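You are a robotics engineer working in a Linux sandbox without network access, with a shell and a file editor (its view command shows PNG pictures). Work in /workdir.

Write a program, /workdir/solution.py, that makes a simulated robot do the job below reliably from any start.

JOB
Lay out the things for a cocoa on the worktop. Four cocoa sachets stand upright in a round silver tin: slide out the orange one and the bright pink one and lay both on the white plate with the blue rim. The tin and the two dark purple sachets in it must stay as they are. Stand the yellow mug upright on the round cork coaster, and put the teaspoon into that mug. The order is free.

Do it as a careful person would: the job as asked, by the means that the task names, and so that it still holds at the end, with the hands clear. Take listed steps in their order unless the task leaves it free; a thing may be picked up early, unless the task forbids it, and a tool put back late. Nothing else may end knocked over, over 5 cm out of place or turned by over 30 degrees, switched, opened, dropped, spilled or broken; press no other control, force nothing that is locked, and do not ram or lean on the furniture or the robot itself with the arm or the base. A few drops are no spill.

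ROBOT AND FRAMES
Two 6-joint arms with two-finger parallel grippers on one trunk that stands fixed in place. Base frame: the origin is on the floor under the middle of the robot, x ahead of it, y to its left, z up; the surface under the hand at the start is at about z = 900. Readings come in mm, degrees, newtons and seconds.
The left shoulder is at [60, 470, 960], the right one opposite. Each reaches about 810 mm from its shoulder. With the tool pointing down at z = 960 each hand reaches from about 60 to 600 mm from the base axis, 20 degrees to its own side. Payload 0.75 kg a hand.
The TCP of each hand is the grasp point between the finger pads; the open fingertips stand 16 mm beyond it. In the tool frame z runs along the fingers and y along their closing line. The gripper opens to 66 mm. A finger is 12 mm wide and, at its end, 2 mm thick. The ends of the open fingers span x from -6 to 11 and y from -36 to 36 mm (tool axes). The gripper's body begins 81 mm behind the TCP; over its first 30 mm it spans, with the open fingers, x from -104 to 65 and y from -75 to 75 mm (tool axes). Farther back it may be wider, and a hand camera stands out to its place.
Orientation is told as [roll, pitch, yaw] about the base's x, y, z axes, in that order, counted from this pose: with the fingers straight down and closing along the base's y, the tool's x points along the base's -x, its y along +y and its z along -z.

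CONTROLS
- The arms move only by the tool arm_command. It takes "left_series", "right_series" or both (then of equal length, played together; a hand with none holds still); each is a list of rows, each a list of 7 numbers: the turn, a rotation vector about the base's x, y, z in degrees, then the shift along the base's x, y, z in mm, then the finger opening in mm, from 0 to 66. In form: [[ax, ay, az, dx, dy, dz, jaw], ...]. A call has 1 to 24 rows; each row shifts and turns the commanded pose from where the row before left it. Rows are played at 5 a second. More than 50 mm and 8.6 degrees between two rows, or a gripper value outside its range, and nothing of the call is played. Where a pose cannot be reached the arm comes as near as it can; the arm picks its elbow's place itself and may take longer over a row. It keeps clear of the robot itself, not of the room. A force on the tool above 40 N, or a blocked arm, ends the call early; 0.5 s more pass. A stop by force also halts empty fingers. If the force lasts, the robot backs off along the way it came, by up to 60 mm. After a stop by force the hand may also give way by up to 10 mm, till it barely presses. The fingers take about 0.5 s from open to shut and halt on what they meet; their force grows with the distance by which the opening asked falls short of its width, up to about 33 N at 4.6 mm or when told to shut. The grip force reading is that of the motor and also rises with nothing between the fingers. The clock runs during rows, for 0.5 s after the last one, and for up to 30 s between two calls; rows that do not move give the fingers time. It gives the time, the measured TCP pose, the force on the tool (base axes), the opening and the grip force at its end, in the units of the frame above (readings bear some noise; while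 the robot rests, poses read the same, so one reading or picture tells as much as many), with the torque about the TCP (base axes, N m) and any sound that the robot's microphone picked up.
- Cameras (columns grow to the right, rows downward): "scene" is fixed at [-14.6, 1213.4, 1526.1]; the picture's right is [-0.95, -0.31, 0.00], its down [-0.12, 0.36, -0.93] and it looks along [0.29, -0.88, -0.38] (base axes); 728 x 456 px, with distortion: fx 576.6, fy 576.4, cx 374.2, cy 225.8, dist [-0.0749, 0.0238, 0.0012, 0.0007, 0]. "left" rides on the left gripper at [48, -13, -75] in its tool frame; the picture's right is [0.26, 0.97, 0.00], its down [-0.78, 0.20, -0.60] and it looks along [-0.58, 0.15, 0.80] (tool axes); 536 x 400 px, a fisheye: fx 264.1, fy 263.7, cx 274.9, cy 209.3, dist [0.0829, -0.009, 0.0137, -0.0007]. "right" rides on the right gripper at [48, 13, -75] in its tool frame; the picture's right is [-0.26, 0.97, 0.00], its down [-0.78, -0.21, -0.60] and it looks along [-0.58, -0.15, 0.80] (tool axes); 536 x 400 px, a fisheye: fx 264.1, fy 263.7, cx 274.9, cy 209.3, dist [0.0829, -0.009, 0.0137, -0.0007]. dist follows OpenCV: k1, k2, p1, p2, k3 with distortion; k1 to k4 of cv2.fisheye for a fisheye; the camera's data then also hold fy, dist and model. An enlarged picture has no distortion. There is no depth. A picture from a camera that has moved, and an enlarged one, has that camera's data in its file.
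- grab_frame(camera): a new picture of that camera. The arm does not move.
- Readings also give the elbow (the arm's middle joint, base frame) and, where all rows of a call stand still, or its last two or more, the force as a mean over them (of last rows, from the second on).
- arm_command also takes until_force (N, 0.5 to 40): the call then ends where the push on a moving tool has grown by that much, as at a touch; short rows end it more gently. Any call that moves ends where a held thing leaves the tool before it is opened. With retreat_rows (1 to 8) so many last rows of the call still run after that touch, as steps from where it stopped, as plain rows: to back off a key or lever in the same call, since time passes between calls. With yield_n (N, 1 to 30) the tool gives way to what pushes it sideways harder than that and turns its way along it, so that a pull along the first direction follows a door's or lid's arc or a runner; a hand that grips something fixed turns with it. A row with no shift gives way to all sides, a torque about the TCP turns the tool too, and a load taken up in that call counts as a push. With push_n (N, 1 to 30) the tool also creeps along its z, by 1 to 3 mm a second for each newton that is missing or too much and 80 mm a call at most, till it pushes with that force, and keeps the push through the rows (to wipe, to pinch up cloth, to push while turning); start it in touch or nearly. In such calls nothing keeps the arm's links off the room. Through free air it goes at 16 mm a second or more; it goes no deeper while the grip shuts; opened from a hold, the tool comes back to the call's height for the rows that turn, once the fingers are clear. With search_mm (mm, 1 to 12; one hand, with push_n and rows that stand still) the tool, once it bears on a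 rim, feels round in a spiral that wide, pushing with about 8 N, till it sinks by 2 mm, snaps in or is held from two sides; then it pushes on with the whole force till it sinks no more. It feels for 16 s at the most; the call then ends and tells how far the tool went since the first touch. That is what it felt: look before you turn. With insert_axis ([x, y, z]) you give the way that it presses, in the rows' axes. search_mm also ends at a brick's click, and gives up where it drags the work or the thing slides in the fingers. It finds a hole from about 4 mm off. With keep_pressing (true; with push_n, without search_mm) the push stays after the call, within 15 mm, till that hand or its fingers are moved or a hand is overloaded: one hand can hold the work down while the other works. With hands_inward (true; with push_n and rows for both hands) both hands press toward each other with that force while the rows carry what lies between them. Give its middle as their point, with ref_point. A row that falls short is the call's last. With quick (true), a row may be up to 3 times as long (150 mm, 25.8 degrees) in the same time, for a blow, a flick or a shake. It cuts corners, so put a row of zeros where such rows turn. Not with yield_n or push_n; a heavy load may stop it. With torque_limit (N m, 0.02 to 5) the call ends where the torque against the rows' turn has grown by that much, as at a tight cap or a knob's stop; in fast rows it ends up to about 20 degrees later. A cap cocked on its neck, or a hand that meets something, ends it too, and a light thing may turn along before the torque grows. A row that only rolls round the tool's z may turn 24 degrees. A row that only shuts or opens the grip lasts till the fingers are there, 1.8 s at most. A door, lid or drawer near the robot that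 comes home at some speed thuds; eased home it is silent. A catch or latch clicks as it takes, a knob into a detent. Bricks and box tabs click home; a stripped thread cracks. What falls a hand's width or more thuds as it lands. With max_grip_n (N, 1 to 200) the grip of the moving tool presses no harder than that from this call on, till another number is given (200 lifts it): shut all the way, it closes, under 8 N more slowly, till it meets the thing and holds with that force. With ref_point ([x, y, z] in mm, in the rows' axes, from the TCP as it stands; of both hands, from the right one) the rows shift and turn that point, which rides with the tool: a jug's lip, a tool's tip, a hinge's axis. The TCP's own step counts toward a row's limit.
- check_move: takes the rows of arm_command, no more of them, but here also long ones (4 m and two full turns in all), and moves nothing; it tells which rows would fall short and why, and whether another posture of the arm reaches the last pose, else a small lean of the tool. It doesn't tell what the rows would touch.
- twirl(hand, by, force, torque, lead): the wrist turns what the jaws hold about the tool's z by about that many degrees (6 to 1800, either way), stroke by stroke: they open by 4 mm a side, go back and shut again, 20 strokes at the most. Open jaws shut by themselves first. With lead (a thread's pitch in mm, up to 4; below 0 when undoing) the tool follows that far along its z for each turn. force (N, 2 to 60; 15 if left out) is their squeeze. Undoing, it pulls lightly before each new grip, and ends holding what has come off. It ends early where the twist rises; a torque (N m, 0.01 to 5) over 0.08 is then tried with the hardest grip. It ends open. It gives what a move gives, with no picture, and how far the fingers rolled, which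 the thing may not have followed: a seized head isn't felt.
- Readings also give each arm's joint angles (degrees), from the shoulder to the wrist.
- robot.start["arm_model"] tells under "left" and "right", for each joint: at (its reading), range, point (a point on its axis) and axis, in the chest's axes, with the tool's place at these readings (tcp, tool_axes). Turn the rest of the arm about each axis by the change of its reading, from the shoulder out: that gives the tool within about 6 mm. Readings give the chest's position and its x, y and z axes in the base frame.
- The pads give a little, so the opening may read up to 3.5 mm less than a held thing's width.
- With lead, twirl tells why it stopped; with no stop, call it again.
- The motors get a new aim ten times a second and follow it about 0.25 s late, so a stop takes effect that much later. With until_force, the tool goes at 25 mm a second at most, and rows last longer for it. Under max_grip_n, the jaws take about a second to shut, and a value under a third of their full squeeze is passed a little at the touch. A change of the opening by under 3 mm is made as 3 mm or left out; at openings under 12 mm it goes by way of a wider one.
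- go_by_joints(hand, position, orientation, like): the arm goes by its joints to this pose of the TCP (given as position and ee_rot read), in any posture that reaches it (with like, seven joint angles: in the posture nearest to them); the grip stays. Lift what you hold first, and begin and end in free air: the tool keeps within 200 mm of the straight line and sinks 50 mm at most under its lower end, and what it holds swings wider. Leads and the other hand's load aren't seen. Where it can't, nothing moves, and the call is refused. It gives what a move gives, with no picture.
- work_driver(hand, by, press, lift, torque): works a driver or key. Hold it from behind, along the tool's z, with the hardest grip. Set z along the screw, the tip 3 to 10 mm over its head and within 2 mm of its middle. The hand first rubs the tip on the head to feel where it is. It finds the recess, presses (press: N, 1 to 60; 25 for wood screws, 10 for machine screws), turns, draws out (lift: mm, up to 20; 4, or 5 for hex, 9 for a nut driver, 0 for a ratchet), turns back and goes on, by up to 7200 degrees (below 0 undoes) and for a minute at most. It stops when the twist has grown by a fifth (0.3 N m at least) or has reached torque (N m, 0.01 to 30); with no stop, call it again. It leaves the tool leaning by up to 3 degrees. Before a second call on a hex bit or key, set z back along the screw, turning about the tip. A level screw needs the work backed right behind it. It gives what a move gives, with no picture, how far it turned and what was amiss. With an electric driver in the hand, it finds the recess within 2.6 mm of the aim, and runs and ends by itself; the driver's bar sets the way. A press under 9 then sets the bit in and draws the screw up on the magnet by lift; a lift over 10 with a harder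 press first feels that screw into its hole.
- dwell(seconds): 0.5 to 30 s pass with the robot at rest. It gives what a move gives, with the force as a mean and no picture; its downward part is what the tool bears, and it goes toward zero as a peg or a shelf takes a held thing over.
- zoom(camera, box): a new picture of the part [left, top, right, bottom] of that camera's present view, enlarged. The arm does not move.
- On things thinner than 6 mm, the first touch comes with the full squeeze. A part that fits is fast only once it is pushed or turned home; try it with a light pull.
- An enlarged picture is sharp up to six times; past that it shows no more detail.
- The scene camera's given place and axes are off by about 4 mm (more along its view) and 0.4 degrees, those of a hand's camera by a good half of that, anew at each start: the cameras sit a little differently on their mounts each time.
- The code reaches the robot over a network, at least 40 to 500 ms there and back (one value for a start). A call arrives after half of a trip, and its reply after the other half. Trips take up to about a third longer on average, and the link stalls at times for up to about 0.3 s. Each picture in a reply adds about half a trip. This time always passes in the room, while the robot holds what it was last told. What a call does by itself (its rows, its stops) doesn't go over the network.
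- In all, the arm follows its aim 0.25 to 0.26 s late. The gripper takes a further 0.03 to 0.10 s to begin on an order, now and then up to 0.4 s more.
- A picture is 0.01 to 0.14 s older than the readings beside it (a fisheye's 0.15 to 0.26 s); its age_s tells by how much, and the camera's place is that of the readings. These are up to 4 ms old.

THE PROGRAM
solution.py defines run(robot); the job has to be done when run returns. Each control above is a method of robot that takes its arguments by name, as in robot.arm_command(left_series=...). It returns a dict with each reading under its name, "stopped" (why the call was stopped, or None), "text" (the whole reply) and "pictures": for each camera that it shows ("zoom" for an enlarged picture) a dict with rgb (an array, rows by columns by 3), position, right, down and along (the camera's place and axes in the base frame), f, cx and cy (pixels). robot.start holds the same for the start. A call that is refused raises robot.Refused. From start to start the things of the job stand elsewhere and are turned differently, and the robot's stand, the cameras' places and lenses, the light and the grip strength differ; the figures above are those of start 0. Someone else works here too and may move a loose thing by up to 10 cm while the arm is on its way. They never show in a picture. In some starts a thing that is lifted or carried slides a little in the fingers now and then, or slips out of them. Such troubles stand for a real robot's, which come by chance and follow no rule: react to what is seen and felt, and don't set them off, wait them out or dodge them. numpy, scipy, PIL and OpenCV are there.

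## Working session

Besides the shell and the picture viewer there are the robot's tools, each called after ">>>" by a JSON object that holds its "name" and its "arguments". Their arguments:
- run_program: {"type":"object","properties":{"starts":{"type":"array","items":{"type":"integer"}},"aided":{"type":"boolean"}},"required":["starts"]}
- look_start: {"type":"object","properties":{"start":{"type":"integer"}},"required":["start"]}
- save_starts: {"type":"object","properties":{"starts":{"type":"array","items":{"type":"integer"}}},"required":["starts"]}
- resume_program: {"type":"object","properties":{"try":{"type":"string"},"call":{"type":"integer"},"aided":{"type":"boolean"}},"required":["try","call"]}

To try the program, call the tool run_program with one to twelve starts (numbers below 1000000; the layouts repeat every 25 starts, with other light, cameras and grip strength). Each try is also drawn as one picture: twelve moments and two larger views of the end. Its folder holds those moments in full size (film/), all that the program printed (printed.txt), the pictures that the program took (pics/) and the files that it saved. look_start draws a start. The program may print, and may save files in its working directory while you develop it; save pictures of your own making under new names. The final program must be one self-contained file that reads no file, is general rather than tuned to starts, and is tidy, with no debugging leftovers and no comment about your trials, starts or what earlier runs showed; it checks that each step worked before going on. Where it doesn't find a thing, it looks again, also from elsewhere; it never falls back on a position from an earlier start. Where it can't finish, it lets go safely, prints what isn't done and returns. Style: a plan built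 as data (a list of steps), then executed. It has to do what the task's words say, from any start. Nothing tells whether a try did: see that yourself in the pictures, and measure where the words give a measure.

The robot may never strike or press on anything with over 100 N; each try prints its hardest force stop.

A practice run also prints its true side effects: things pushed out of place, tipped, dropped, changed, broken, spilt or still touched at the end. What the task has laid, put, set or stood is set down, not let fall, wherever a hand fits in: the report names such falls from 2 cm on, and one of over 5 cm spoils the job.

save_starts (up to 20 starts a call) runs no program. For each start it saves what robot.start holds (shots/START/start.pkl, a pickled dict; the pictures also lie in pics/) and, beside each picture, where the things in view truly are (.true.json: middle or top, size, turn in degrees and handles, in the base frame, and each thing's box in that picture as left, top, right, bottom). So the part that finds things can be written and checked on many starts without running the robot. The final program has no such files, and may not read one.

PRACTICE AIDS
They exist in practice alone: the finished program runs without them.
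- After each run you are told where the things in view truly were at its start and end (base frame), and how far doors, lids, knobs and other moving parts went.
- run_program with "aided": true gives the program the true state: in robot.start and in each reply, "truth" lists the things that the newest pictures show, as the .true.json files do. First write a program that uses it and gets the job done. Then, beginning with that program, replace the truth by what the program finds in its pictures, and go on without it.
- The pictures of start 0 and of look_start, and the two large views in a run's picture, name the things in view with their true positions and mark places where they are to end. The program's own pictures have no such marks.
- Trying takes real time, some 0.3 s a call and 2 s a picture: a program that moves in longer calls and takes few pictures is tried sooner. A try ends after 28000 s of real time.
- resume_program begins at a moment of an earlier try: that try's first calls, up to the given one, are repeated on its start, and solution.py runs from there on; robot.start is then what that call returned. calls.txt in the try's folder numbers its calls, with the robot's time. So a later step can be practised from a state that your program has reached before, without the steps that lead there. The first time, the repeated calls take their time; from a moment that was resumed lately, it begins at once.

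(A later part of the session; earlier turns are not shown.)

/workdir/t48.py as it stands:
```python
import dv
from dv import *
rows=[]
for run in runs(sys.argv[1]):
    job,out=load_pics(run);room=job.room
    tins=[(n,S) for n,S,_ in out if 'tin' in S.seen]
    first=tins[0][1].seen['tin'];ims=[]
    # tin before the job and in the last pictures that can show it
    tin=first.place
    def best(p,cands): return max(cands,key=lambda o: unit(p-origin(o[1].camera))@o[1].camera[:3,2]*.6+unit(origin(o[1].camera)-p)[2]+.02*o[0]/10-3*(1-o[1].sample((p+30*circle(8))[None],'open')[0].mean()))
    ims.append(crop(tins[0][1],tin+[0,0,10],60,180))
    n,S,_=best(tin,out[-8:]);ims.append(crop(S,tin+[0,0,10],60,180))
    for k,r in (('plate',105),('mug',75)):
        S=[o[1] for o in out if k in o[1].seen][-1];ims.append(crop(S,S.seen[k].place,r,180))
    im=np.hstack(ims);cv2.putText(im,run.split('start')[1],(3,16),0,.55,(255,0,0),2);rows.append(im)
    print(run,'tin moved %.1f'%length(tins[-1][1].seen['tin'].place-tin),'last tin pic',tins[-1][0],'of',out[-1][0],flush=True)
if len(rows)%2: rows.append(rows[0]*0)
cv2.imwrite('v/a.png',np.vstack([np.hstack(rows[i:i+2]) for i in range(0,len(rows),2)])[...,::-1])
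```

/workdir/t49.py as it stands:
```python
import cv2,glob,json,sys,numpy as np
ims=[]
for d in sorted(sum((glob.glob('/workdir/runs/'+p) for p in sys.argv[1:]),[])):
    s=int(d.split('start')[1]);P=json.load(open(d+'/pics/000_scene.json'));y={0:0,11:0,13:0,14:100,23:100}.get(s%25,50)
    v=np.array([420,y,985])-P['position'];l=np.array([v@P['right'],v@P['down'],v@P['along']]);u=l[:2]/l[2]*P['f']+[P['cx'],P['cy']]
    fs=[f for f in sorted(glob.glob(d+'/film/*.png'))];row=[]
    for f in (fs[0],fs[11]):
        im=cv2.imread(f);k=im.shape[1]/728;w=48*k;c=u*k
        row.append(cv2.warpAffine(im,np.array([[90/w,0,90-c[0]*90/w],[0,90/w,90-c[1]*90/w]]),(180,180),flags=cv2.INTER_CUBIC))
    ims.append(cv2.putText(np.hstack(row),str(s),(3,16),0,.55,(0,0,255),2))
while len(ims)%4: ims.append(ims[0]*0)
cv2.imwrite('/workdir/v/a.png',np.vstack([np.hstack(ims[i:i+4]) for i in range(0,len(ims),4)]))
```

>>> {"name": "run_program", "arguments": {"starts": [202,204,206,219,220,221,222,223,224]}}

```text
start 202: the program ran to its end; ended at 245 s after 120 calls; force stops 0; side effects: none; picture: runs/021_start202/film.png
truly, at the start (base frame, mm): cocoa sachet middle [399.0, 41.0, 971.0], turned -67.0 degrees; side plate middle [351.0, 391.0, 910.0], turned 88.0 degrees; cocoa sachet middle [411.0, 71.0, 974.0], turned -157.0 degrees; mug middle [375.0, -183.0, 944.0], turned -4.0 degrees; cork coaster middle [398.0, -75.0, 902.0], turned -92.0 degrees; teaspoon middle [295.0, 146.0, 904.0], turned 74.0 degrees; air fryer timer middle [561.0, 238.0, 1188.0], turned to 0.0 degrees (shut 0.0, open 210.0); cocoa sachet middle [429.0, 29.0, 974.0], turned 23.0 degrees; cocoa sachet middle [441.0, 59.0, 971.0], turned 113.0 degrees; sachet tin middle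 [420.0, 50.0, 957.0], turned 0.0 degrees; air fryer basket middle [572.0, 250.0, 990.0], slid to 0.0 (shut 0.0, open 200.0); air fryer heat dial middle [627.0, 295.0, 1198.0], turned to 0.0 degrees (shut 0.0, open 240.0); toaster browning dial middle [536.0, -140.0, 938.0], turned to 100.0 degrees (shut 0.0, open 250.0); toaster cancel button middle [540.0, -80.0, 938.0], slid to -0.0 (shut 0.0, open 2.0); toaster lever middle [646.0, -110.0, 1026.0], slid to -0.0 (shut 0.0, open 76.0); air fryer middle [672.0, 250.0, 1044.0], turned -90.0 degrees
truly, at the end (base frame, mm): cocoa sachet middle [337.0, 400.0, 916.0], turned -28.0 degrees; side plate middle [351.0, 391.0, 910.0], turned 88.0 degrees; cocoa sachet middle [364.0, 378.0, 917.0], turned 152.0 degrees; mug middle [415.0, -74.0, 949.0], turned 2.0 degrees; cork coaster middle [398.0, -75.0, 902.0], turned -92.0 degrees; teaspoon middle [406.0, -77.0, 965.0], turned 155.0 degrees; second spray bottle trigger middle [489.0, -506.0, 1125.0], turned to -0.0 degrees (shut 0.0, open 20.0); lid middle [548.0, -415.0, 1101.0], turned -160.0 degrees; mini oven heat dial middle [551.0, 502.0, 1095.0], turned to 0.0 degrees (shut 0.0, open 240.0); spray bottle middle [525.0, -515.0, 1035.0], turned -15.0 degrees; mouthwash bottle middle [548.0, -415.0, 1006.0], turned -160.0 degrees; mini oven timer middle [551.0, 502.0, 975.0], turned to 0.0 degrees (shut 0.0, open 210.0); air fryer basket middle [572.0, 250.0, 990.0], slid to 0.0 (shut 0.0, open 200.0); mini oven door middle [562.0, 706.0, 1062.0], turned to 0.0 degrees (shut 0.0, open 86.0); air fryer middle [672.0, 250.0, 1044.0], turned -90.0 degrees; toaster browning dial middle [536.0, -140.0, 938.0], turned to 100.0 degrees (shut 0.0, open 250.0)
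truly, parts that move: air fryer timer turns from 0 (shut) to 210 (open) degrees: 0 at the start, 0 to 0 on the way, 0 at the end; air fryer basket slides from 0 (shut) to 200 (open) mm: 0 at the start, 0 to 0 on the way, 0 at the end; air fryer heat dial turns from 0 (shut) to 240 (open) degrees: 0 at the start, 0 to 0 on the way, 0 at the end; toaster browning dial turns from 0 (shut) to 250 (open) degrees: 100 at the start, 100 to 100 on the way, 100 at the end; toaster cancel button slides from 0 (shut) to 2 (open) mm: -0 at the start, -0 to -0 on the way, -0 at the end; toaster lever slides from 0 (shut) to 76 (open) mm: -0 at the start, -0 to -0 on the way, -0 at the end; mini oven heat dial turns from 0 (shut) to 240 (open) degrees: 0 at the start, 0 to 0 on the way, 0 at the end; mini oven timer turns from 0 (shut) to 210 (open) degrees: 0 at the start, 0 to 0 on the way, 0 at the end
All done.

start 204: the program ran to its end; ended at 301 s after 121 calls; force stops 0; side effects: none; picture: runs/021_start204/film.png
truly, at the start (base frame, mm): cocoa sachet middle [399.0, 41.0, 971.0], turned -67.0 degrees; side plate middle [359.0, 335.0, 910.0], turned -143.0 degrees; cocoa sachet middle [411.0, 71.0, 974.0], turned -157.0 degrees; mug middle [339.0, -254.0, 944.0], turned -167.0 degrees; cork coaster middle [457.0, -97.0, 902.0], turned 89.0 degrees; teaspoon middle [334.0, 101.0, 904.0], turned 78.0 degrees; cocoa sachet middle [429.0, 29.0, 974.0], turned 23.0 degrees; cocoa sachet middle [441.0, 59.0, 971.0], turned 113.0 degrees; sachet tin middle [420.0, 50.0, 957.0], turned 0.0 degrees; air fryer timer middle [561.0, 238.0, 1188.0], turned to 0.0 degrees (shut 0.0, open 210.0); toaster browning dial middle [536.0, -140.0, 938.0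], turned to 100.0 degrees (shut 0.0, open 250.0); toaster cancel button middle [540.0, -80.0, 938.0], slid to -0.0 (shut 0.0, open 2.0); air fryer basket middle [572.0, 250.0, 990.0], slid to 0.0 (shut 0.0, open 200.0); toaster lever middle [646.0, -110.0, 1026.0], slid to -0.0 (shut 0.0, open 76.0); air fryer heat dial middle [627.0, 295.0, 1198.0], turned to 0.0 degrees (shut 0.0, open 240.0); lid middle [548.0, -415.0, 1101.0], turned -160.0 degrees
truly, at the end (base frame, mm): cocoa sachet middle [346.0, 347.0, 915.0], turned -28.0 degrees; side plate middle [359.0, 335.0, 910.0], turned -143.0 degrees; cocoa sachet middle [376.0, 327.0, 917.0], turned 150.0 degrees; mug middle [439.0, -105.0, 949.0], turned -151.0 degrees; cork coaster middle [457.0, -97.0, 902.0], turned 89.0 degrees; teaspoon middle [461.0, -95.0, 965.0], turned 180.0 degrees; second spray bottle trigger middle [489.0, -506.0, 1125.0], turned to -0.0 degrees (shut 0.0, open 20.0); lid middle [548.0, -415.0, 1101.0], turned -160.0 degrees; mini oven heat dial middle [551.0, 502.0, 1095.0], turned to 0.0 degrees (shut 0.0, open 240.0); spray bottle middle [525.0, -515.0, 1035.0], turned -15.0 degrees; mouthwash bottle middle [548.0, -415.0, 1006.0], turned -160.0 degrees; air fryer timer middle [561.0, 238.0, 1188.0], turned to 0.0 degrees (shut 0.0, open 210.0); mini oven timer middle [551.0, 502.0, 975.0], turned to 0.0 degrees (shut 0.0, open 210.0); air fryer basket middle [572.0, 250.0, 990.0], slid to 0.0 (shut 0.0, open 200.0); mini oven door middle [562.0, 706.0, 1062.0], turned to 0.0 degrees (shut 0.0, open 86.0); toaster browning dial middle [536.0, -140.0, 938.0], turned to 100.0 degrees (shut 0.0, open 250.0)
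truly, parts that move: air fryer timer turns from 0 (shut) to 210 (open) degrees: 0 at the start, 0 to 0 on the way, 0 at the end; toaster browning dial turns from 0 (shut) to 250 (open) degrees: 100 at the start, 100 to 100 on the way, 100 at the end; toaster cancel button slides from 0 (shut) to 2 (open) mm: -0 at the start, -0 to -0 on the way, -0 at the end; air fryer basket slides from 0 (shut) to 200 (open) mm: 0 at the start, 0 to 0 on the way, 0 at the end; toaster lever slides from 0 (shut) to 76 (open) mm: -0 at the start, -0 to -0 on the way, -0 at the end; air fryer heat dial turns from 0 (shut) to 240 (open) degrees: 0 at the start, 0 to 0 on the way, 0 at the end; mini oven heat dial turns from 0 (shut) to 240 (open) degrees: 0 at the start, 0 to 0 on the way, 0 at the end; mini oven timer turns from 0 (shut) to 210 (open) degrees: 0 at the start, 0 to 0 on the way, 0 at the end
All done.

start 206: the program ran to its end; ended at 313 s after 154 calls; force stops 0; side effects: none; picture: runs/021_start206/film.png
truly, at the start (base frame, mm): cocoa sachet middle [399.0, 41.0, 971.0], turned -67.0 degrees; side plate middle [342.0, 341.0, 910.0], turned -4.0 degrees; cocoa sachet middle [411.0, 71.0, 974.0], turned -157.0 degrees; mug middle [430.0, -261.0, 944.0], turned -81.0 degrees; cork coaster middle [425.0, -82.0, 902.0], turned -47.0 degrees; teaspoon middle [371.0, 140.0, 904.0], turned 180.0 degrees; cocoa sachet middle [429.0, 29.0, 974.0], turned 23.0 degrees; cocoa sachet middle [441.0, 59.0, 971.0], turned 113.0 degrees; sachet tin middle [420.0, 50.0, 957.0], turned 0.0 degrees; air fryer timer middle [561.0, 238.0, 1188.0], turned to 0.0 degrees (shut 0.0, open 210.0); toaster browning dial middle [536.0, -140.0, 938.0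], turned to 100.0 degrees (shut 0.0, open 250.0); air fryer basket middle [572.0, 250.0, 990.0], slid to 0.0 (shut 0.0, open 200.0); toaster cancel button middle [540.0, -80.0, 938.0], slid to -0.0 (shut 0.0, open 2.0); air fryer heat dial middle [627.0, 295.0, 1198.0], turned to 0.0 degrees (shut 0.0, open 240.0); lid middle [548.0, -415.0, 1101.0], turned -160.0 degrees; toaster lever middle [646.0, -110.0, 1026.0], slid to -0.0 (shut 0.0, open 76.0)
truly, at the end (base frame, mm): cocoa sachet middle [329.0, 350.0, 915.0], turned -29.0 degrees; side plate middle [342.0, 341.0, 910.0], turned -4.0 degrees; cocoa sachet middle [360.0, 331.0, 917.0], turned 150.0 degrees; mug middle [438.0, -90.0, 949.0], turned -57.0 degrees; cork coaster middle [425.0, -82.0, 902.0], turned -47.0 degrees; teaspoon middle [436.0, -78.0, 965.0], turned -178.0 degrees; second spray bottle trigger middle [489.0, -506.0, 1125.0], turned to -0.0 degrees (shut 0.0, open 20.0); lid middle [548.0, -415.0, 1101.0], turned -160.0 degrees; mini oven heat dial middle [551.0, 502.0, 1095.0], turned to 0.0 degrees (shut 0.0, open 240.0); spray bottle middle [525.0, -515.0, 1035.0], turned -15.0 degrees; mouthwash bottle middle [548.0, -415.0, 1006.0], turned -160.0 degrees; mini oven timer middle [551.0, 502.0, 975.0], turned to 0.0 degrees (shut 0.0, open 210.0); air fryer timer middle [561.0, 238.0, 1188.0], turned to 0.0 degrees (shut 0.0, open 210.0); air fryer heat dial middle [627.0, 295.0, 1198.0], turned to 0.0 degrees (shut 0.0, open 240.0); air fryer basket middle [572.0, 250.0, 990.0], slid to 0.0 (shut 0.0, open 200.0); mini oven door middle [562.0, 706.0, 1062.0], turned to 0.0 degrees (shut 0.0, open 86.0)
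truly, parts that move: air fryer timer turns from 0 (shut) to 210 (open) degrees: 0 at the start, 0 to 0 on the way, 0 at the end; toaster browning dial turns from 0 (shut) to 250 (open) degrees: 100 at the start, 100 to 100 on the way, 100 at the end; air fryer basket slides from 0 (shut) to 200 (open) mm: 0 at the start, 0 to 0 on the way, 0 at the end; toaster cancel button slides from 0 (shut) to 2 (open) mm: -0 at the start, -0 to -0 on the way, -0 at the end; air fryer heat dial turns from 0 (shut) to 240 (open) degrees: 0 at the start, 0 to 0 on the way, 0 at the end; toaster lever slides from 0 (shut) to 76 (open) mm: -0 at the start, -0 to -0 on the way, -0 at the end; mini oven heat dial turns from 0 (shut) to 240 (open) degrees: 0 at the start, 0 to 0 on the way, 0 at the end; mini oven timer turns from 0 (shut) to 210 (open) degrees: 0 at the start, 0 to 0 on the way, 0 at the end
Trouble: the mug seems to have been moved.
All done.

start 219: the program ran to its end; ended at 246 s after 118 calls; force stops 0; side effects: none; picture: runs/021_start219/film.png
truly, at the start (base frame, mm): cocoa sachet middle [399.0, 41.0, 971.0], turned -67.0 degrees; side plate middle [340.0, 360.0, 910.0], turned -91.0 degrees; cocoa sachet middle [411.0, 71.0, 974.0], turned -157.0 degrees; mug middle [395.0, -234.0, 944.0], turned -159.0 degrees; cork coaster middle [363.0, -68.0, 902.0], turned -103.0 degrees; teaspoon middle [342.0, 137.0, 904.0], turned -5.0 degrees; cocoa sachet middle [429.0, 29.0, 974.0], turned 23.0 degrees; cocoa sachet middle [441.0, 59.0, 971.0], turned 113.0 degrees; sachet tin middle [420.0, 50.0, 957.0], turned 0.0 degrees; air fryer timer middle [561.0, 238.0, 1188.0], turned to 0.0 degrees (shut 0.0, open 210.0); toaster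 browning dial middle [537.0, -140.0, 938.0], turned to 100.0 degrees (shut 0.0, open 250.0); toaster cancel button middle [540.0, -80.0, 938.0], slid to -0.0 (shut 0.0, open 2.0); air fryer basket middle [572.0, 250.0, 990.0], slid to 0.0 (shut 0.0, open 200.0); air fryer heat dial middle [627.0, 295.0, 1198.0], turned to 0.0 degrees (shut 0.0, open 240.0); toaster lever middle [646.0, -110.0, 1026.0], slid to -0.0 (shut 0.0, open 76.0); lid middle [548.0, -415.0, 1101.0], turned -160.0 degrees
truly, at the end (base frame, mm): cocoa sachet middle [328.0, 372.0, 916.0], turned -29.0 degrees; side plate middle [341.0, 361.0, 910.0], turned -90.0 degrees; cocoa sachet middle [355.0, 349.0, 917.0], turned 151.0 degrees; mug middle [346.0, -82.0, 949.0], turned -141.0 degrees; cork coaster middle [363.0, -68.0, 902.0], turned -103.0 degrees; teaspoon middle [364.0, -77.0, 965.0], turned 136.0 degrees; second spray bottle trigger middle [490.0, -506.0, 1125.0], turned to -0.0 degrees (shut 0.0, open 20.0); lid middle [548.0, -415.0, 1101.0], turned -160.0 degrees; mini oven heat dial middle [551.0, 502.0, 1095.0], turned to 0.0 degrees (shut 0.0, open 240.0); spray bottle middle [525.0, -515.0, 1035.0], turned -15.0 degrees; mouthwash bottle middle [548.0, -415.0, 1006.0], turned -160.0 degrees; air fryer timer middle [561.0, 238.0, 1188.0], turned to 0.0 degrees (shut 0.0, open 210.0); mini oven timer middle [551.0, 502.0, 975.0], turned to 0.0 degrees (shut 0.0, open 210.0); air fryer heat dial middle [627.0, 295.0, 1198.0], turned to 0.0 degrees (shut 0.0, open 240.0); air fryer basket middle [572.0, 250.0, 990.0], slid to 0.0 (shut 0.0, open 200.0); mini oven door middle [561.0, 706.0, 1062.0], turned to 0.0 degrees (shut 0.0, open 86.0)
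truly, parts that move: air fryer timer turns from 0 (shut) to 210 (open) degrees: 0 at the start, 0 to 0 on the way, 0 at the end; toaster browning dial turns from 0 (shut) to 250 (open) degrees: 100 at the start, 100 to 100 on the way, 100 at the end; toaster cancel button slides from 0 (shut) to 2 (open) mm: -0 at the start, -0 to -0 on the way, -0 at the end; air fryer basket slides from 0 (shut) to 200 (open) mm: 0 at the start, 0 to 0 on the way, 0 at the end; air fryer heat dial turns from 0 (shut) to 240 (open) degrees: 0 at the start, 0 to 0 on the way, 0 at the end; toaster lever slides from 0 (shut) to 76 (open) mm: -0 at the start, -0 to -0 on the way, -0 at the end; mini oven heat dial turns from 0 (shut) to 240 (open) degrees: 0 at the start, 0 to 0 on the way, 0 at the end; mini oven timer turns from 0 (shut) to 210 (open) degrees: 0 at the start, 0 to 0 on the way, 0 at the end
All done.

start 220: the program ran to its end; ended at 268 s after 127 calls; force stops 0; side effects: none; picture: runs/021_start220/film.png
truly, at the start (base frame, mm): cocoa sachet middle [399.0, 41.0, 971.0], turned -67.0 degrees; side plate middle [366.0, 297.0, 910.0], turned -20.0 degrees; cocoa sachet middle [411.0, 71.0, 974.0], turned -157.0 degrees; mug middle [438.0, -237.0, 944.0], turned -124.0 degrees; cork coaster middle [413.0, -81.0, 902.0], turned -131.0 degrees; teaspoon middle [279.0, 61.0, 904.0], turned 85.0 degrees; cocoa sachet middle [429.0, 29.0, 974.0], turned 23.0 degrees; cocoa sachet middle [441.0, 59.0, 971.0], turned 113.0 degrees; sachet tin middle [420.0, 50.0, 957.0], turned 0.0 degrees; air fryer timer middle [561.0, 238.0, 1188.0], turned to 0.0 degrees (shut 0.0, open 210.0); toaster browning dial middle [536.0, -140.0, 938.0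], turned to 100.0 degrees (shut 0.0, open 250.0); air fryer basket middle [572.0, 250.0, 990.0], slid to 0.0 (shut 0.0, open 200.0); toaster cancel button middle [540.0, -80.0, 938.0], slid to -0.0 (shut 0.0, open 2.0); air fryer heat dial middle [627.0, 295.0, 1198.0], turned to 0.0 degrees (shut 0.0, open 240.0); lid middle [548.0, -415.0, 1101.0], turned -160.0 degrees; toaster lever middle [646.0, -110.0, 1026.0], slid to -0.0 (shut 0.0, open 76.0)
truly, at the end (base frame, mm): cocoa sachet middle [352.0, 304.0, 915.0], turned -15.0 degrees; side plate middle [366.0, 297.0, 910.0], turned -20.0 degrees; cocoa sachet middle [383.0, 291.0, 917.0], turned 166.0 degrees; mug middle [406.0, -98.0, 949.0], turned -122.0 degrees; cork coaster middle [413.0, -81.0, 902.0], turned -131.0 degrees; teaspoon middle [423.0, -87.0, 965.0], turned -173.0 degrees; second spray bottle trigger middle [489.0, -506.0, 1125.0], turned to -0.0 degrees (shut 0.0, open 20.0); lid middle [548.0, -415.0, 1101.0], turned -160.0 degrees; mini oven heat dial middle [551.0, 502.0, 1095.0], turned to 0.0 degrees (shut 0.0, open 240.0); spray bottle middle [525.0, -515.0, 1035.0], turned -15.0 degrees; mouthwash bottle middle [548.0, -415.0, 1006.0], turned -160.0 degrees; air fryer timer middle [561.0, 238.0, 1188.0], turned to 0.0 degrees (shut 0.0, open 210.0); mini oven timer middle [551.0, 502.0, 975.0], turned to 0.0 degrees (shut 0.0, open 210.0); air fryer heat dial middle [627.0, 295.0, 1198.0], turned to 0.0 degrees (shut 0.0, open 240.0); air fryer basket middle [572.0, 250.0, 990.0], slid to 0.0 (shut 0.0, open 200.0); mini oven door middle [562.0, 706.0, 1062.0], turned to 0.0 degrees (shut 0.0, open 86.0)
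truly, parts that move: air fryer timer turns from 0 (shut) to 210 (open) degrees: 0 at the start, 0 to 0 on the way, 0 at the end; toaster browning dial turns from 0 (shut) to 250 (open) degrees: 100 at the start, 100 to 100 on the way, 100 at the end; air fryer basket slides from 0 (shut) to 200 (open) mm: 0 at the start, 0 to 0 on the way, 0 at the end; toaster cancel button slides from 0 (shut) to 2 (open) mm: -0 at the start, -0 to -0 on the way, -0 at the end; air fryer heat dial turns from 0 (shut) to 240 (open) degrees: 0 at the start, 0 to 0 on the way, 0 at the end; toaster lever slides from 0 (shut) to 76 (open) mm: -0 at the start, -0 to -0 on the way, -0 at the end; mini oven heat dial turns from 0 (shut) to 240 (open) degrees: 0 at the start, 0 to 0 on the way, 0 at the end; mini oven timer turns from 0 (shut) to 210 (open) degrees: 0 at the start, 0 to 0 on the way, 0 at the end
All done.

start 221: the program ran to its end; ended at 352 s after 154 calls; force stops 0; side effects: none; picture: runs/021_start221/film.png
truly, at the start (base frame, mm): cocoa sachet middle [399.0, 41.0, 971.0], turned -67.0 degrees; side plate middle [367.0, 419.0, 910.0], turned -57.0 degrees; cocoa sachet middle [411.0, 71.0, 974.0], turned -157.0 degrees; mug middle [433.0, -255.0, 944.0], turned 159.0 degrees; cork coaster middle [420.0, -110.0, 902.0], turned 56.0 degrees; teaspoon middle [310.0, 40.0, 904.0], turned 109.0 degrees; cocoa sachet middle [429.0, 29.0, 974.0], turned 23.0 degrees; cocoa sachet middle [441.0, 59.0, 971.0], turned 113.0 degrees; sachet tin middle [420.0, 50.0, 957.0], turned 0.0 degrees; air fryer timer middle [561.0, 238.0, 1188.0], turned to 0.0 degrees (shut 0.0, open 210.0); toaster browning dial middle [536.0, -140.0, 938.0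], turned to 100.0 degrees (shut 0.0, open 250.0); toaster cancel button middle [540.0, -80.0, 938.0], slid to -0.0 (shut 0.0, open 2.0); air fryer basket middle [572.0, 250.0, 990.0], slid to 0.0 (shut 0.0, open 200.0); air fryer heat dial middle [627.0, 295.0, 1198.0], turned to 0.0 degrees (shut 0.0, open 240.0); toaster lever middle [646.0, -110.0, 1026.0], slid to -0.0 (shut 0.0, open 76.0); lid middle [548.0, -415.0, 1101.0], turned -160.0 degrees
truly, at the end (base frame, mm): cocoa sachet middle [352.0, 430.0, 916.0], turned -31.0 degrees; side plate middle [368.0, 421.0, 910.0], turned -55.0 degrees; cocoa sachet middle [383.0, 411.0, 917.0], turned 151.0 degrees; mug middle [403.0, -113.0, 949.0], turned -176.0 degrees; cork coaster middle [420.0, -110.0, 902.0], turned 56.0 degrees; teaspoon middle [427.0, -113.0, 965.0], turned 153.0 degrees; second spray bottle trigger middle [489.0, -506.0, 1125.0], turned to -0.0 degrees (shut 0.0, open 20.0); lid middle [548.0, -415.0, 1101.0], turned -160.0 degrees; mini oven heat dial middle [551.0, 502.0, 1095.0], turned to 0.0 degrees (shut 0.0, open 240.0); spray bottle middle [525.0, -515.0, 1035.0], turned -15.0 degrees; mouthwash bottle middle [548.0, -415.0, 1006.0], turned -160.0 degrees; air fryer timer middle [561.0, 238.0, 1188.0], turned to 0.0 degrees (shut 0.0, open 210.0); mini oven timer middle [551.0, 502.0, 975.0], turned to 0.0 degrees (shut 0.0, open 210.0); air fryer basket middle [572.0, 250.0, 990.0], slid to 0.0 (shut 0.0, open 200.0); mini oven door middle [562.0, 706.0, 1062.0], turned to 0.0 degrees (shut 0.0, open 86.0); toaster browning dial middle [536.0, -140.0, 938.0], turned to 100.0 degrees (shut 0.0, open 250.0)
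truly, parts that move: air fryer timer turns from 0 (shut) to 210 (open) degrees: 0 at the start, 0 to 0 on the way, 0 at the end; toaster browning dial turns from 0 (shut) to 250 (open) degrees: 100 at the start, 100 to 100 on the way, 100 at the end; toaster cancel button slides from 0 (shut) to 2 (open) mm: -0 at the start, -0 to -0 on the way, -0 at the end; air fryer basket slides from 0 (shut) to 200 (open) mm: 0 at the start, 0 to 0 on the way, 0 at the end; air fryer heat dial turns from 0 (shut) to 240 (open) degrees: 0 at the start, 0 to 0 on the way, 0 at the end; toaster lever slides from 0 (shut) to 76 (open) mm: -0 at the start, -0 to -0 on the way, -0 at the end; mini oven heat dial turns from 0 (shut) to 240 (open) degrees: 0 at the start, 0 to 0 on the way, 0 at the end; mini oven timer turns from 0 (shut) to 210 (open) degrees: 0 at the start, 0 to 0 on the way, 0 at the end
Trouble: the spoon seems to have been moved.
All done.

start 222: the program ran to its end; ended at 268 s after 133 calls; force stops 0; side effects: none; picture: runs/021_start222/film.png
truly, at the start (base frame, mm): cocoa sachet middle [399.0, 41.0, 971.0], turned -67.0 degrees; side plate middle [378.0, 305.0, 910.0], turned 62.0 degrees; cocoa sachet middle [411.0, 71.0, 974.0], turned -157.0 degrees; mug middle [411.0, -201.0, 944.0], turned -91.0 degrees; cork coaster middle [380.0, -80.0, 902.0], turned 180.0 degrees; teaspoon middle [341.0, 81.0, 904.0], turned -92.0 degrees; cocoa sachet middle [429.0, 29.0, 974.0], turned 23.0 degrees; cocoa sachet middle [441.0, 59.0, 971.0], turned 113.0 degrees; sachet tin middle [420.0, 50.0, 957.0], turned 0.0 degrees; air fryer timer middle [561.0, 238.0, 1188.0], turned to 0.0 degrees (shut 0.0, open 210.0); toaster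 browning dial middle [536.0, -140.0, 938.0], turned to 100.0 degrees (shut 0.0, open 250.0); toaster cancel button middle [540.0, -80.0, 938.0], slid to -0.0 (shut 0.0, open 2.0); air fryer basket middle [572.0, 250.0, 990.0], slid to 0.0 (shut 0.0, open 200.0); air fryer heat dial middle [627.0, 295.0, 1198.0], turned to 0.0 degrees (shut 0.0, open 240.0); toaster lever middle [646.0, -110.0, 1026.0], slid to -0.0 (shut 0.0, open 76.0); lid middle [548.0, -415.0, 1101.0], turned -160.0 degrees
truly, at the end (base frame, mm): cocoa sachet middle [364.0, 314.0, 915.0], turned -27.0 degrees; side plate middle [378.0, 306.0, 910.0], turned 63.0 degrees; cocoa sachet middle [394.0, 297.0, 917.0], turned 152.0 degrees; mug middle [387.0, -96.0, 949.0], turned -71.0 degrees; cork coaster middle [380.0, -80.0, 902.0], turned 180.0 degrees; teaspoon middle [389.0, -82.0, 965.0], turned 173.0 degrees; second spray bottle trigger middle [489.0, -506.0, 1125.0], turned to -0.0 degrees (shut 0.0, open 20.0); lid middle [548.0, -415.0, 1101.0], turned -160.0 degrees; mini oven heat dial middle [551.0, 502.0, 1095.0], turned to 0.0 degrees (shut 0.0, open 240.0); spray bottle middle [525.0, -515.0, 1035.0], turned -15.0 degrees; mouthwash bottle middle [548.0, -415.0, 1006.0], turned -160.0 degrees; mini oven timer middle [551.0, 502.0, 975.0], turned to 0.0 degrees (shut 0.0, open 210.0); air fryer timer middle [561.0, 238.0, 1188.0], turned to 0.0 degrees (shut 0.0, open 210.0); air fryer heat dial middle [627.0, 295.0, 1198.0], turned to 0.0 degrees (shut 0.0, open 240.0); air fryer basket middle [572.0, 250.0, 990.0], slid to 0.0 (shut 0.0, open 200.0); mini oven door middle [562.0, 706.0, 1062.0], turned to 0.0 degrees (shut 0.0, open 86.0)
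truly, parts that move: air fryer timer turns from 0 (shut) to 210 (open) degrees: 0 at the start, 0 to 0 on the way, 0 at the end; toaster browning dial turns from 0 (shut) to 250 (open) degrees: 100 at the start, 100 to 100 on the way, 100 at the end; toaster cancel button slides from 0 (shut) to 2 (open) mm: -0 at the start, -0 to -0 on the way, -0 at the end; air fryer basket slides from 0 (shut) to 200 (open) mm: 0 at the start, 0 to 0 on the way, 0 at the end; air fryer heat dial turns from 0 (shut) to 240 (open) degrees: 0 at the start, 0 to 0 on the way, 0 at the end; toaster lever slides from 0 (shut) to 76 (open) mm: -0 at the start, -0 to -0 on the way, -0 at the end; mini oven heat dial turns from 0 (shut) to 240 (open) degrees: 0 at the start, 0 to 0 on the way, 0 at the end; mini oven timer turns from 0 (shut) to 210 (open) degrees: 0 at the start, 0 to 0 on the way, 0 at the end
All done.

start 223: the program ran to its end; ended at 262 s after 125 calls; force stops 0; side effects: none; picture: runs/021_start223/film.png
truly, at the start (base frame, mm): cocoa sachet middle [399.0, 91.0, 971.0], turned -67.0 degrees; side plate middle [403.0, 356.0, 910.0], turned 91.0 degrees; cocoa sachet middle [411.0, 121.0, 974.0], turned -157.0 degrees; mug middle [399.0, -178.0, 944.0], turned 0.0 degrees; cork coaster middle [397.0, -13.0, 902.0], turned 13.0 degrees; teaspoon middle [384.0, 184.0, 904.0], turned -1.0 degrees; second spray bottle trigger middle [490.0, -456.0, 1125.0], turned to -0.0 degrees (shut 0.0, open 20.0); cocoa sachet middle [441.0, 109.0, 971.0], turned 113.0 degrees; cocoa sachet middle [429.0, 79.0, 974.0], turned 23.0 degrees; sachet tin middle [420.0, 100.0, 957.0], turned 0.0 degrees; lid middle [548.0, -365.0, 1101.0], turned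 -160.0 degrees; air fryer timer middle [561.0, 288.0, 1188.0], turned to 0.0 degrees (shut 0.0, open 210.0); spray bottle middle [525.0, -465.0, 1035.0], turned -15.0 degrees; mouthwash bottle middle [548.0, -365.0, 1006.0], turned -160.0 degrees; air fryer basket middle [572.0, 300.0, 990.0], slid to 0.0 (shut 0.0, open 200.0); air fryer heat dial middle [627.0, 345.0, 1198.0], turned to 0.0 degrees (shut 0.0, open 240.0)
truly, at the end (base frame, mm): cocoa sachet middle [382.0, 374.0, 917.0], turned -28.0 degrees; side plate middle [404.0, 361.0, 910.0], turned 95.0 degrees; cocoa sachet middle [417.0, 347.0, 917.0], turned 137.0 degrees; mug middle [412.0, -11.0, 949.0], turned 0.0 degrees; cork coaster middle [397.0, -13.0, 902.0], turned 13.0 degrees; teaspoon middle [403.0, -13.0, 965.0], turned 163.0 degrees; second spray bottle trigger middle [490.0, -456.0, 1125.0], turned to -0.0 degrees (shut 0.0, open 20.0); lid middle [548.0, -365.0, 1101.0], turned -160.0 degrees; spray bottle middle [525.0, -465.0, 1035.0], turned -15.0 degrees; mini oven heat dial middle [551.0, 552.0, 1095.0], turned to 0.0 degrees (shut 0.0, open 240.0); mouthwash bottle middle [548.0, -365.0, 1006.0], turned -160.0 degrees; air fryer basket middle [572.0, 300.0, 990.0], slid to 0.0 (shut 0.0, open 200.0); mini oven timer middle [551.0, 552.0, 975.0], turned to 0.0 degrees (shut 0.0, open 210.0); cocoa sachet middle [441.0, 109.0, 971.0], turned 113.0 degrees; sachet tin middle [420.0, 100.0, 957.0], turned 0.0 degrees; cocoa sachet middle [429.0, 79.0, 974.0], turned 23.0 degrees
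truly, parts that move: second spray bottle trigger turns from 0 (shut) to 20 (open) degrees: -0 at the start, -0 to -0 on the way, -0 at the end; air fryer timer turns from 0 (shut) to 210 (open) degrees: 0 at the start, 0 to 0 on the way, 0 at the end; air fryer basket slides from 0 (shut) to 200 (open) mm: 0 at the start, 0 to 0 on the way, 0 at the end; air fryer heat dial turns from 0 (shut) to 240 (open) degrees: 0 at the start, 0 to 0 on the way, 0 at the end; mini oven heat dial turns from 0 (shut) to 240 (open) degrees: 0 at the start, 0 to 0 on the way, 0 at the end; mini oven timer turns from 0 (shut) to 210 (open) degrees: 0 at the start, 0 to 0 on the way, 0 at the end; toaster browning dial turns from 0 (shut) to 250 (open) degrees: 100 at the start, 100 to 100 on the way, 100 at the end; toaster cancel button slides from 0 (shut) to 2 (open) mm: -0 at the start, -0 to -0 on the way, -0 at the end
All done.

start 224: the program ran to its end; ended at 259 s after 118 calls; force stops 0; side effects: none; picture: runs/021_start224/film.png
truly, at the start (base frame, mm): cocoa sachet middle [399.0, 41.0, 971.0], turned -67.0 degrees; side plate middle [347.0, 262.0, 910.0], turned -4.0 degrees; cocoa sachet middle [411.0, 71.0, 974.0], turned -157.0 degrees; mug middle [392.0, -230.0, 944.0], turned -161.0 degrees; cork coaster middle [438.0, -65.0, 902.0], turned -167.0 degrees; teaspoon middle [331.0, 127.0, 904.0], turned -3.0 degrees; cocoa sachet middle [429.0, 29.0, 974.0], turned 23.0 degrees; cocoa sachet middle [441.0, 59.0, 971.0], turned 113.0 degrees; sachet tin middle [420.0, 50.0, 957.0], turned 0.0 degrees; air fryer timer middle [561.0, 238.0, 1188.0], turned to 0.0 degrees (shut 0.0, open 210.0); toaster browning dial middle [536.0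, -140.0, 938.0], turned to 100.0 degrees (shut 0.0, open 250.0); toaster cancel button middle [540.0, -80.0, 938.0], slid to -0.0 (shut 0.0, open 2.0); air fryer basket middle [572.0, 250.0, 990.0], slid to 0.0 (shut 0.0, open 200.0); air fryer heat dial middle [627.0, 295.0, 1198.0], turned to 0.0 degrees (shut 0.0, open 240.0); toaster lever middle [646.0, -110.0, 1026.0], slid to -0.0 (shut 0.0, open 76.0); lid middle [548.0, -415.0, 1101.0], turned -160.0 degrees
truly, at the end (base frame, mm): cocoa sachet middle [335.0, 274.0, 915.0], turned -28.0 degrees; side plate middle [347.0, 263.0, 910.0], turned -3.0 degrees; cocoa sachet middle [363.0, 252.0, 917.0], turned 150.0 degrees; mug middle [427.0, -70.0, 949.0], turned -160.0 degrees; cork coaster middle [438.0, -65.0, 902.0], turned -167.0 degrees; teaspoon middle [434.0, -61.0, 964.0], turned -5.0 degrees; second spray bottle trigger middle [489.0, -506.0, 1125.0], turned to -0.0 degrees (shut 0.0, open 20.0); lid middle [548.0, -415.0, 1101.0], turned -160.0 degrees; spray bottle middle [525.0, -515.0, 1035.0], turned -15.0 degrees; mouthwash bottle middle [548.0, -415.0, 1006.0], turned -160.0 degrees; air fryer timer middle [561.0, 238.0, 1188.0], turned to 0.0 degrees (shut 0.0, open 210.0); air fryer heat dial middle [627.0, 295.0, 1198.0], turned to 0.0 degrees (shut 0.0, open 240.0); air fryer basket middle [572.0, 250.0, 990.0], slid to 0.0 (shut 0.0, open 200.0); mini oven door middle [562.0, 706.0, 1062.0], turned to 0.0 degrees (shut 0.0, open 86.0); cocoa sachet middle [441.0, 59.0, 971.0], turned 113.0 degrees; air fryer middle [672.0, 250.0, 1044.0], turned -90.0 degrees
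truly, parts that move: air fryer timer turns from 0 (shut) to 210 (open) degrees: 0 at the start, 0 to 0 on the way, 0 at the end; toaster browning dial turns from 0 (shut) to 250 (open) degrees: 100 at the start, 100 to 100 on the way, 100 at the end; toaster cancel button slides from 0 (shut) to 2 (open) mm: -0 at the start, -0 to -0 on the way, -0 at the end; air fryer basket slides from 0 (shut) to 200 (open) mm: 0 at the start, 0 to 0 on the way, 0 at the end; air fryer heat dial turns from 0 (shut) to 240 (open) degrees: 0 at the start, 0 to 0 on the way, 0 at the end; toaster lever slides from 0 (shut) to 76 (open) mm: -0 at the start, -0 to -0 on the way, -0 at the end; mini oven heat dial turns from 0 (shut) to 240 (open) degrees: 0 at the start, 0 to 0 on the way, 0 at the end; mini oven timer turns from 0 (shut) to 210 (open) degrees: 0 at the start, 0 to 0 on the way, 0 at the end
All done.
```

```bash
cd /workdir; cmp solution.py final_017.py && echo same; python3 t48.py '021*'; cp v/a.png v/b.png; python3 t49.py '021*'; ls -la v/a.png v/b.png
```

```text
same
021_start202 tin moved 0.0 last tin pic 59 of 146
021_start204 tin moved 0.0 last tin pic 62 of 149
021_start206 tin moved 0.0 last tin pic 63 of 184
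021_start219 tin moved 0.0 last tin pic 59 of 144
021_start220 tin moved 0.0 last tin pic 66 of 154
021_start221 tin moved 0.0 last tin pic 181 of 188
021_start222 tin moved 0.0 last tin pic 65 of 161
021_start223 tin moved 0.0 last tin pic 144 of 153
021_start224 tin moved 0.0 last tin pic 107 of 147
-rw-r--r-- 1 agent agent  765593 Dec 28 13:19 v/a.png
-rw-r--r-- 1 agent agent 1765440 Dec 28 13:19 v/b.png
```

View /workdir/v/b.png

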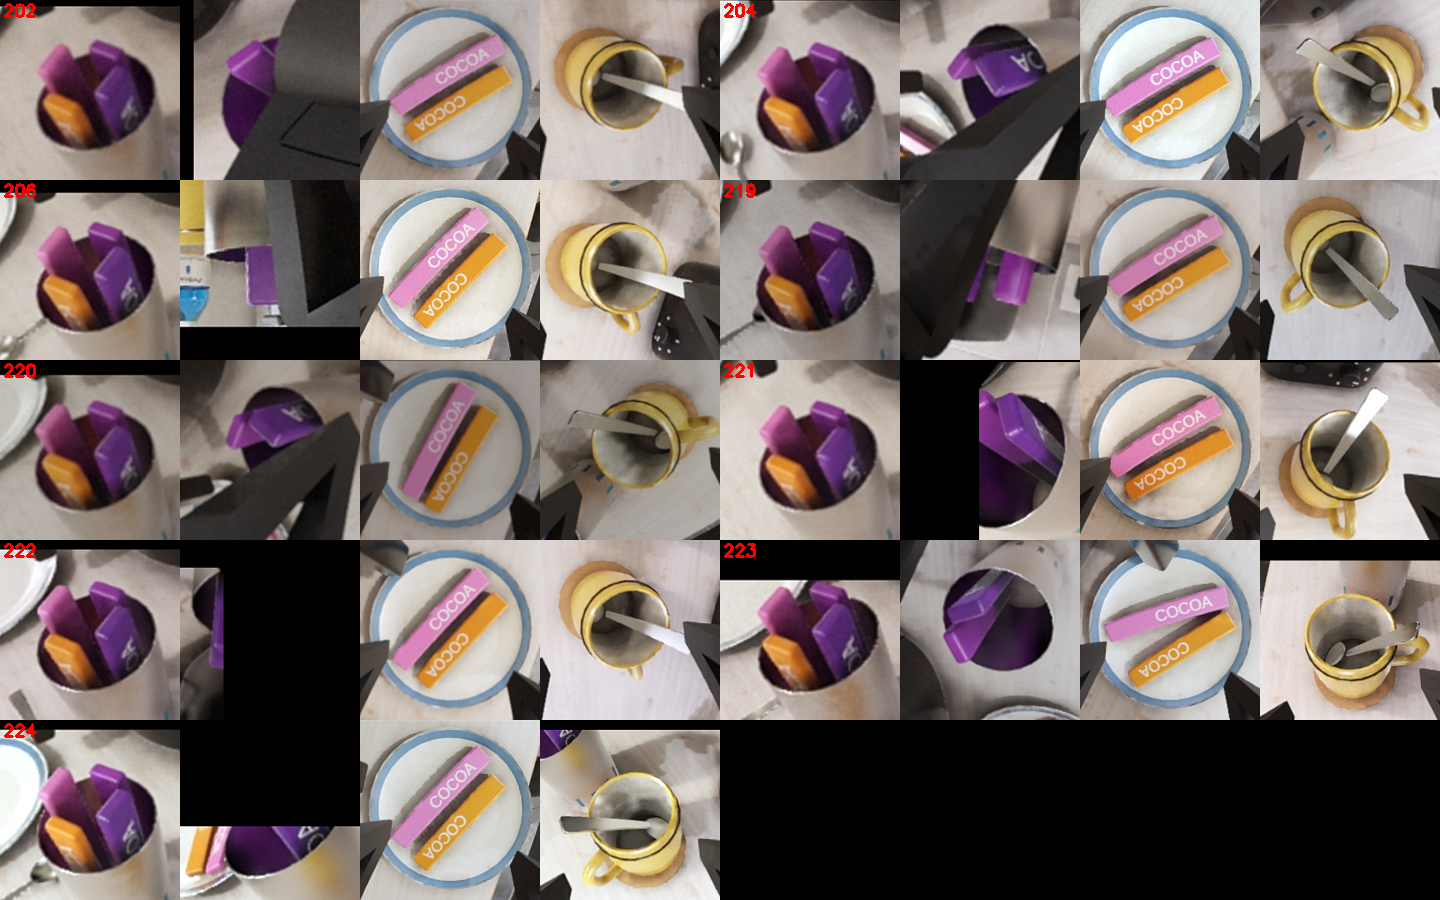

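View /workdir/v/a.png

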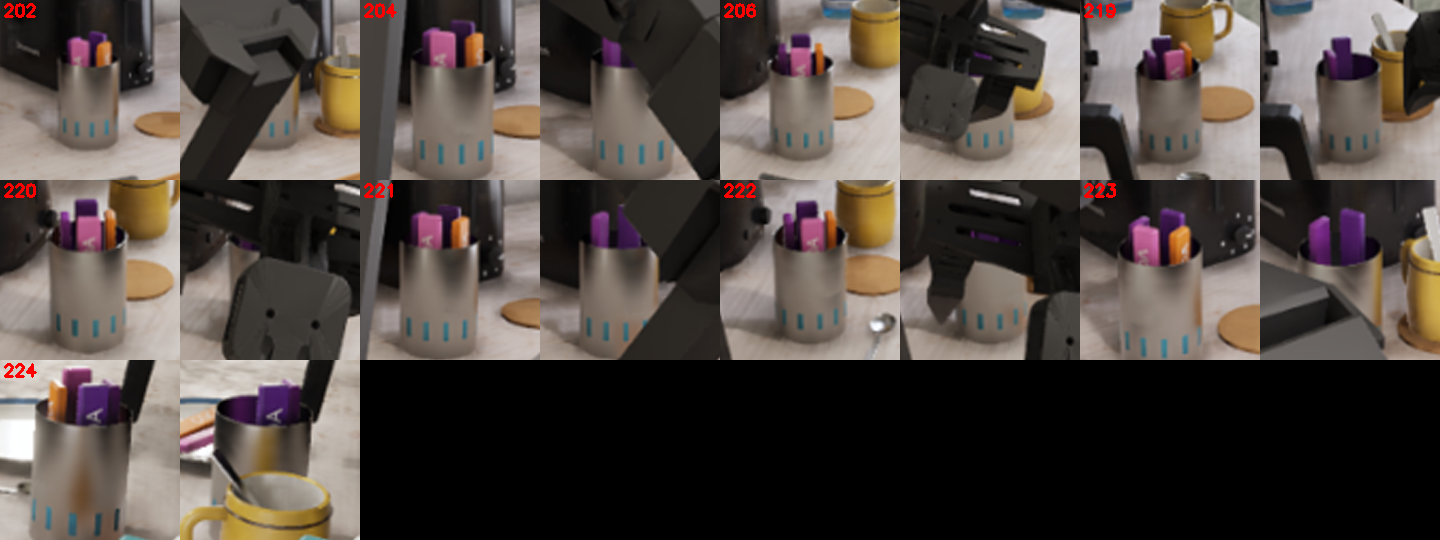

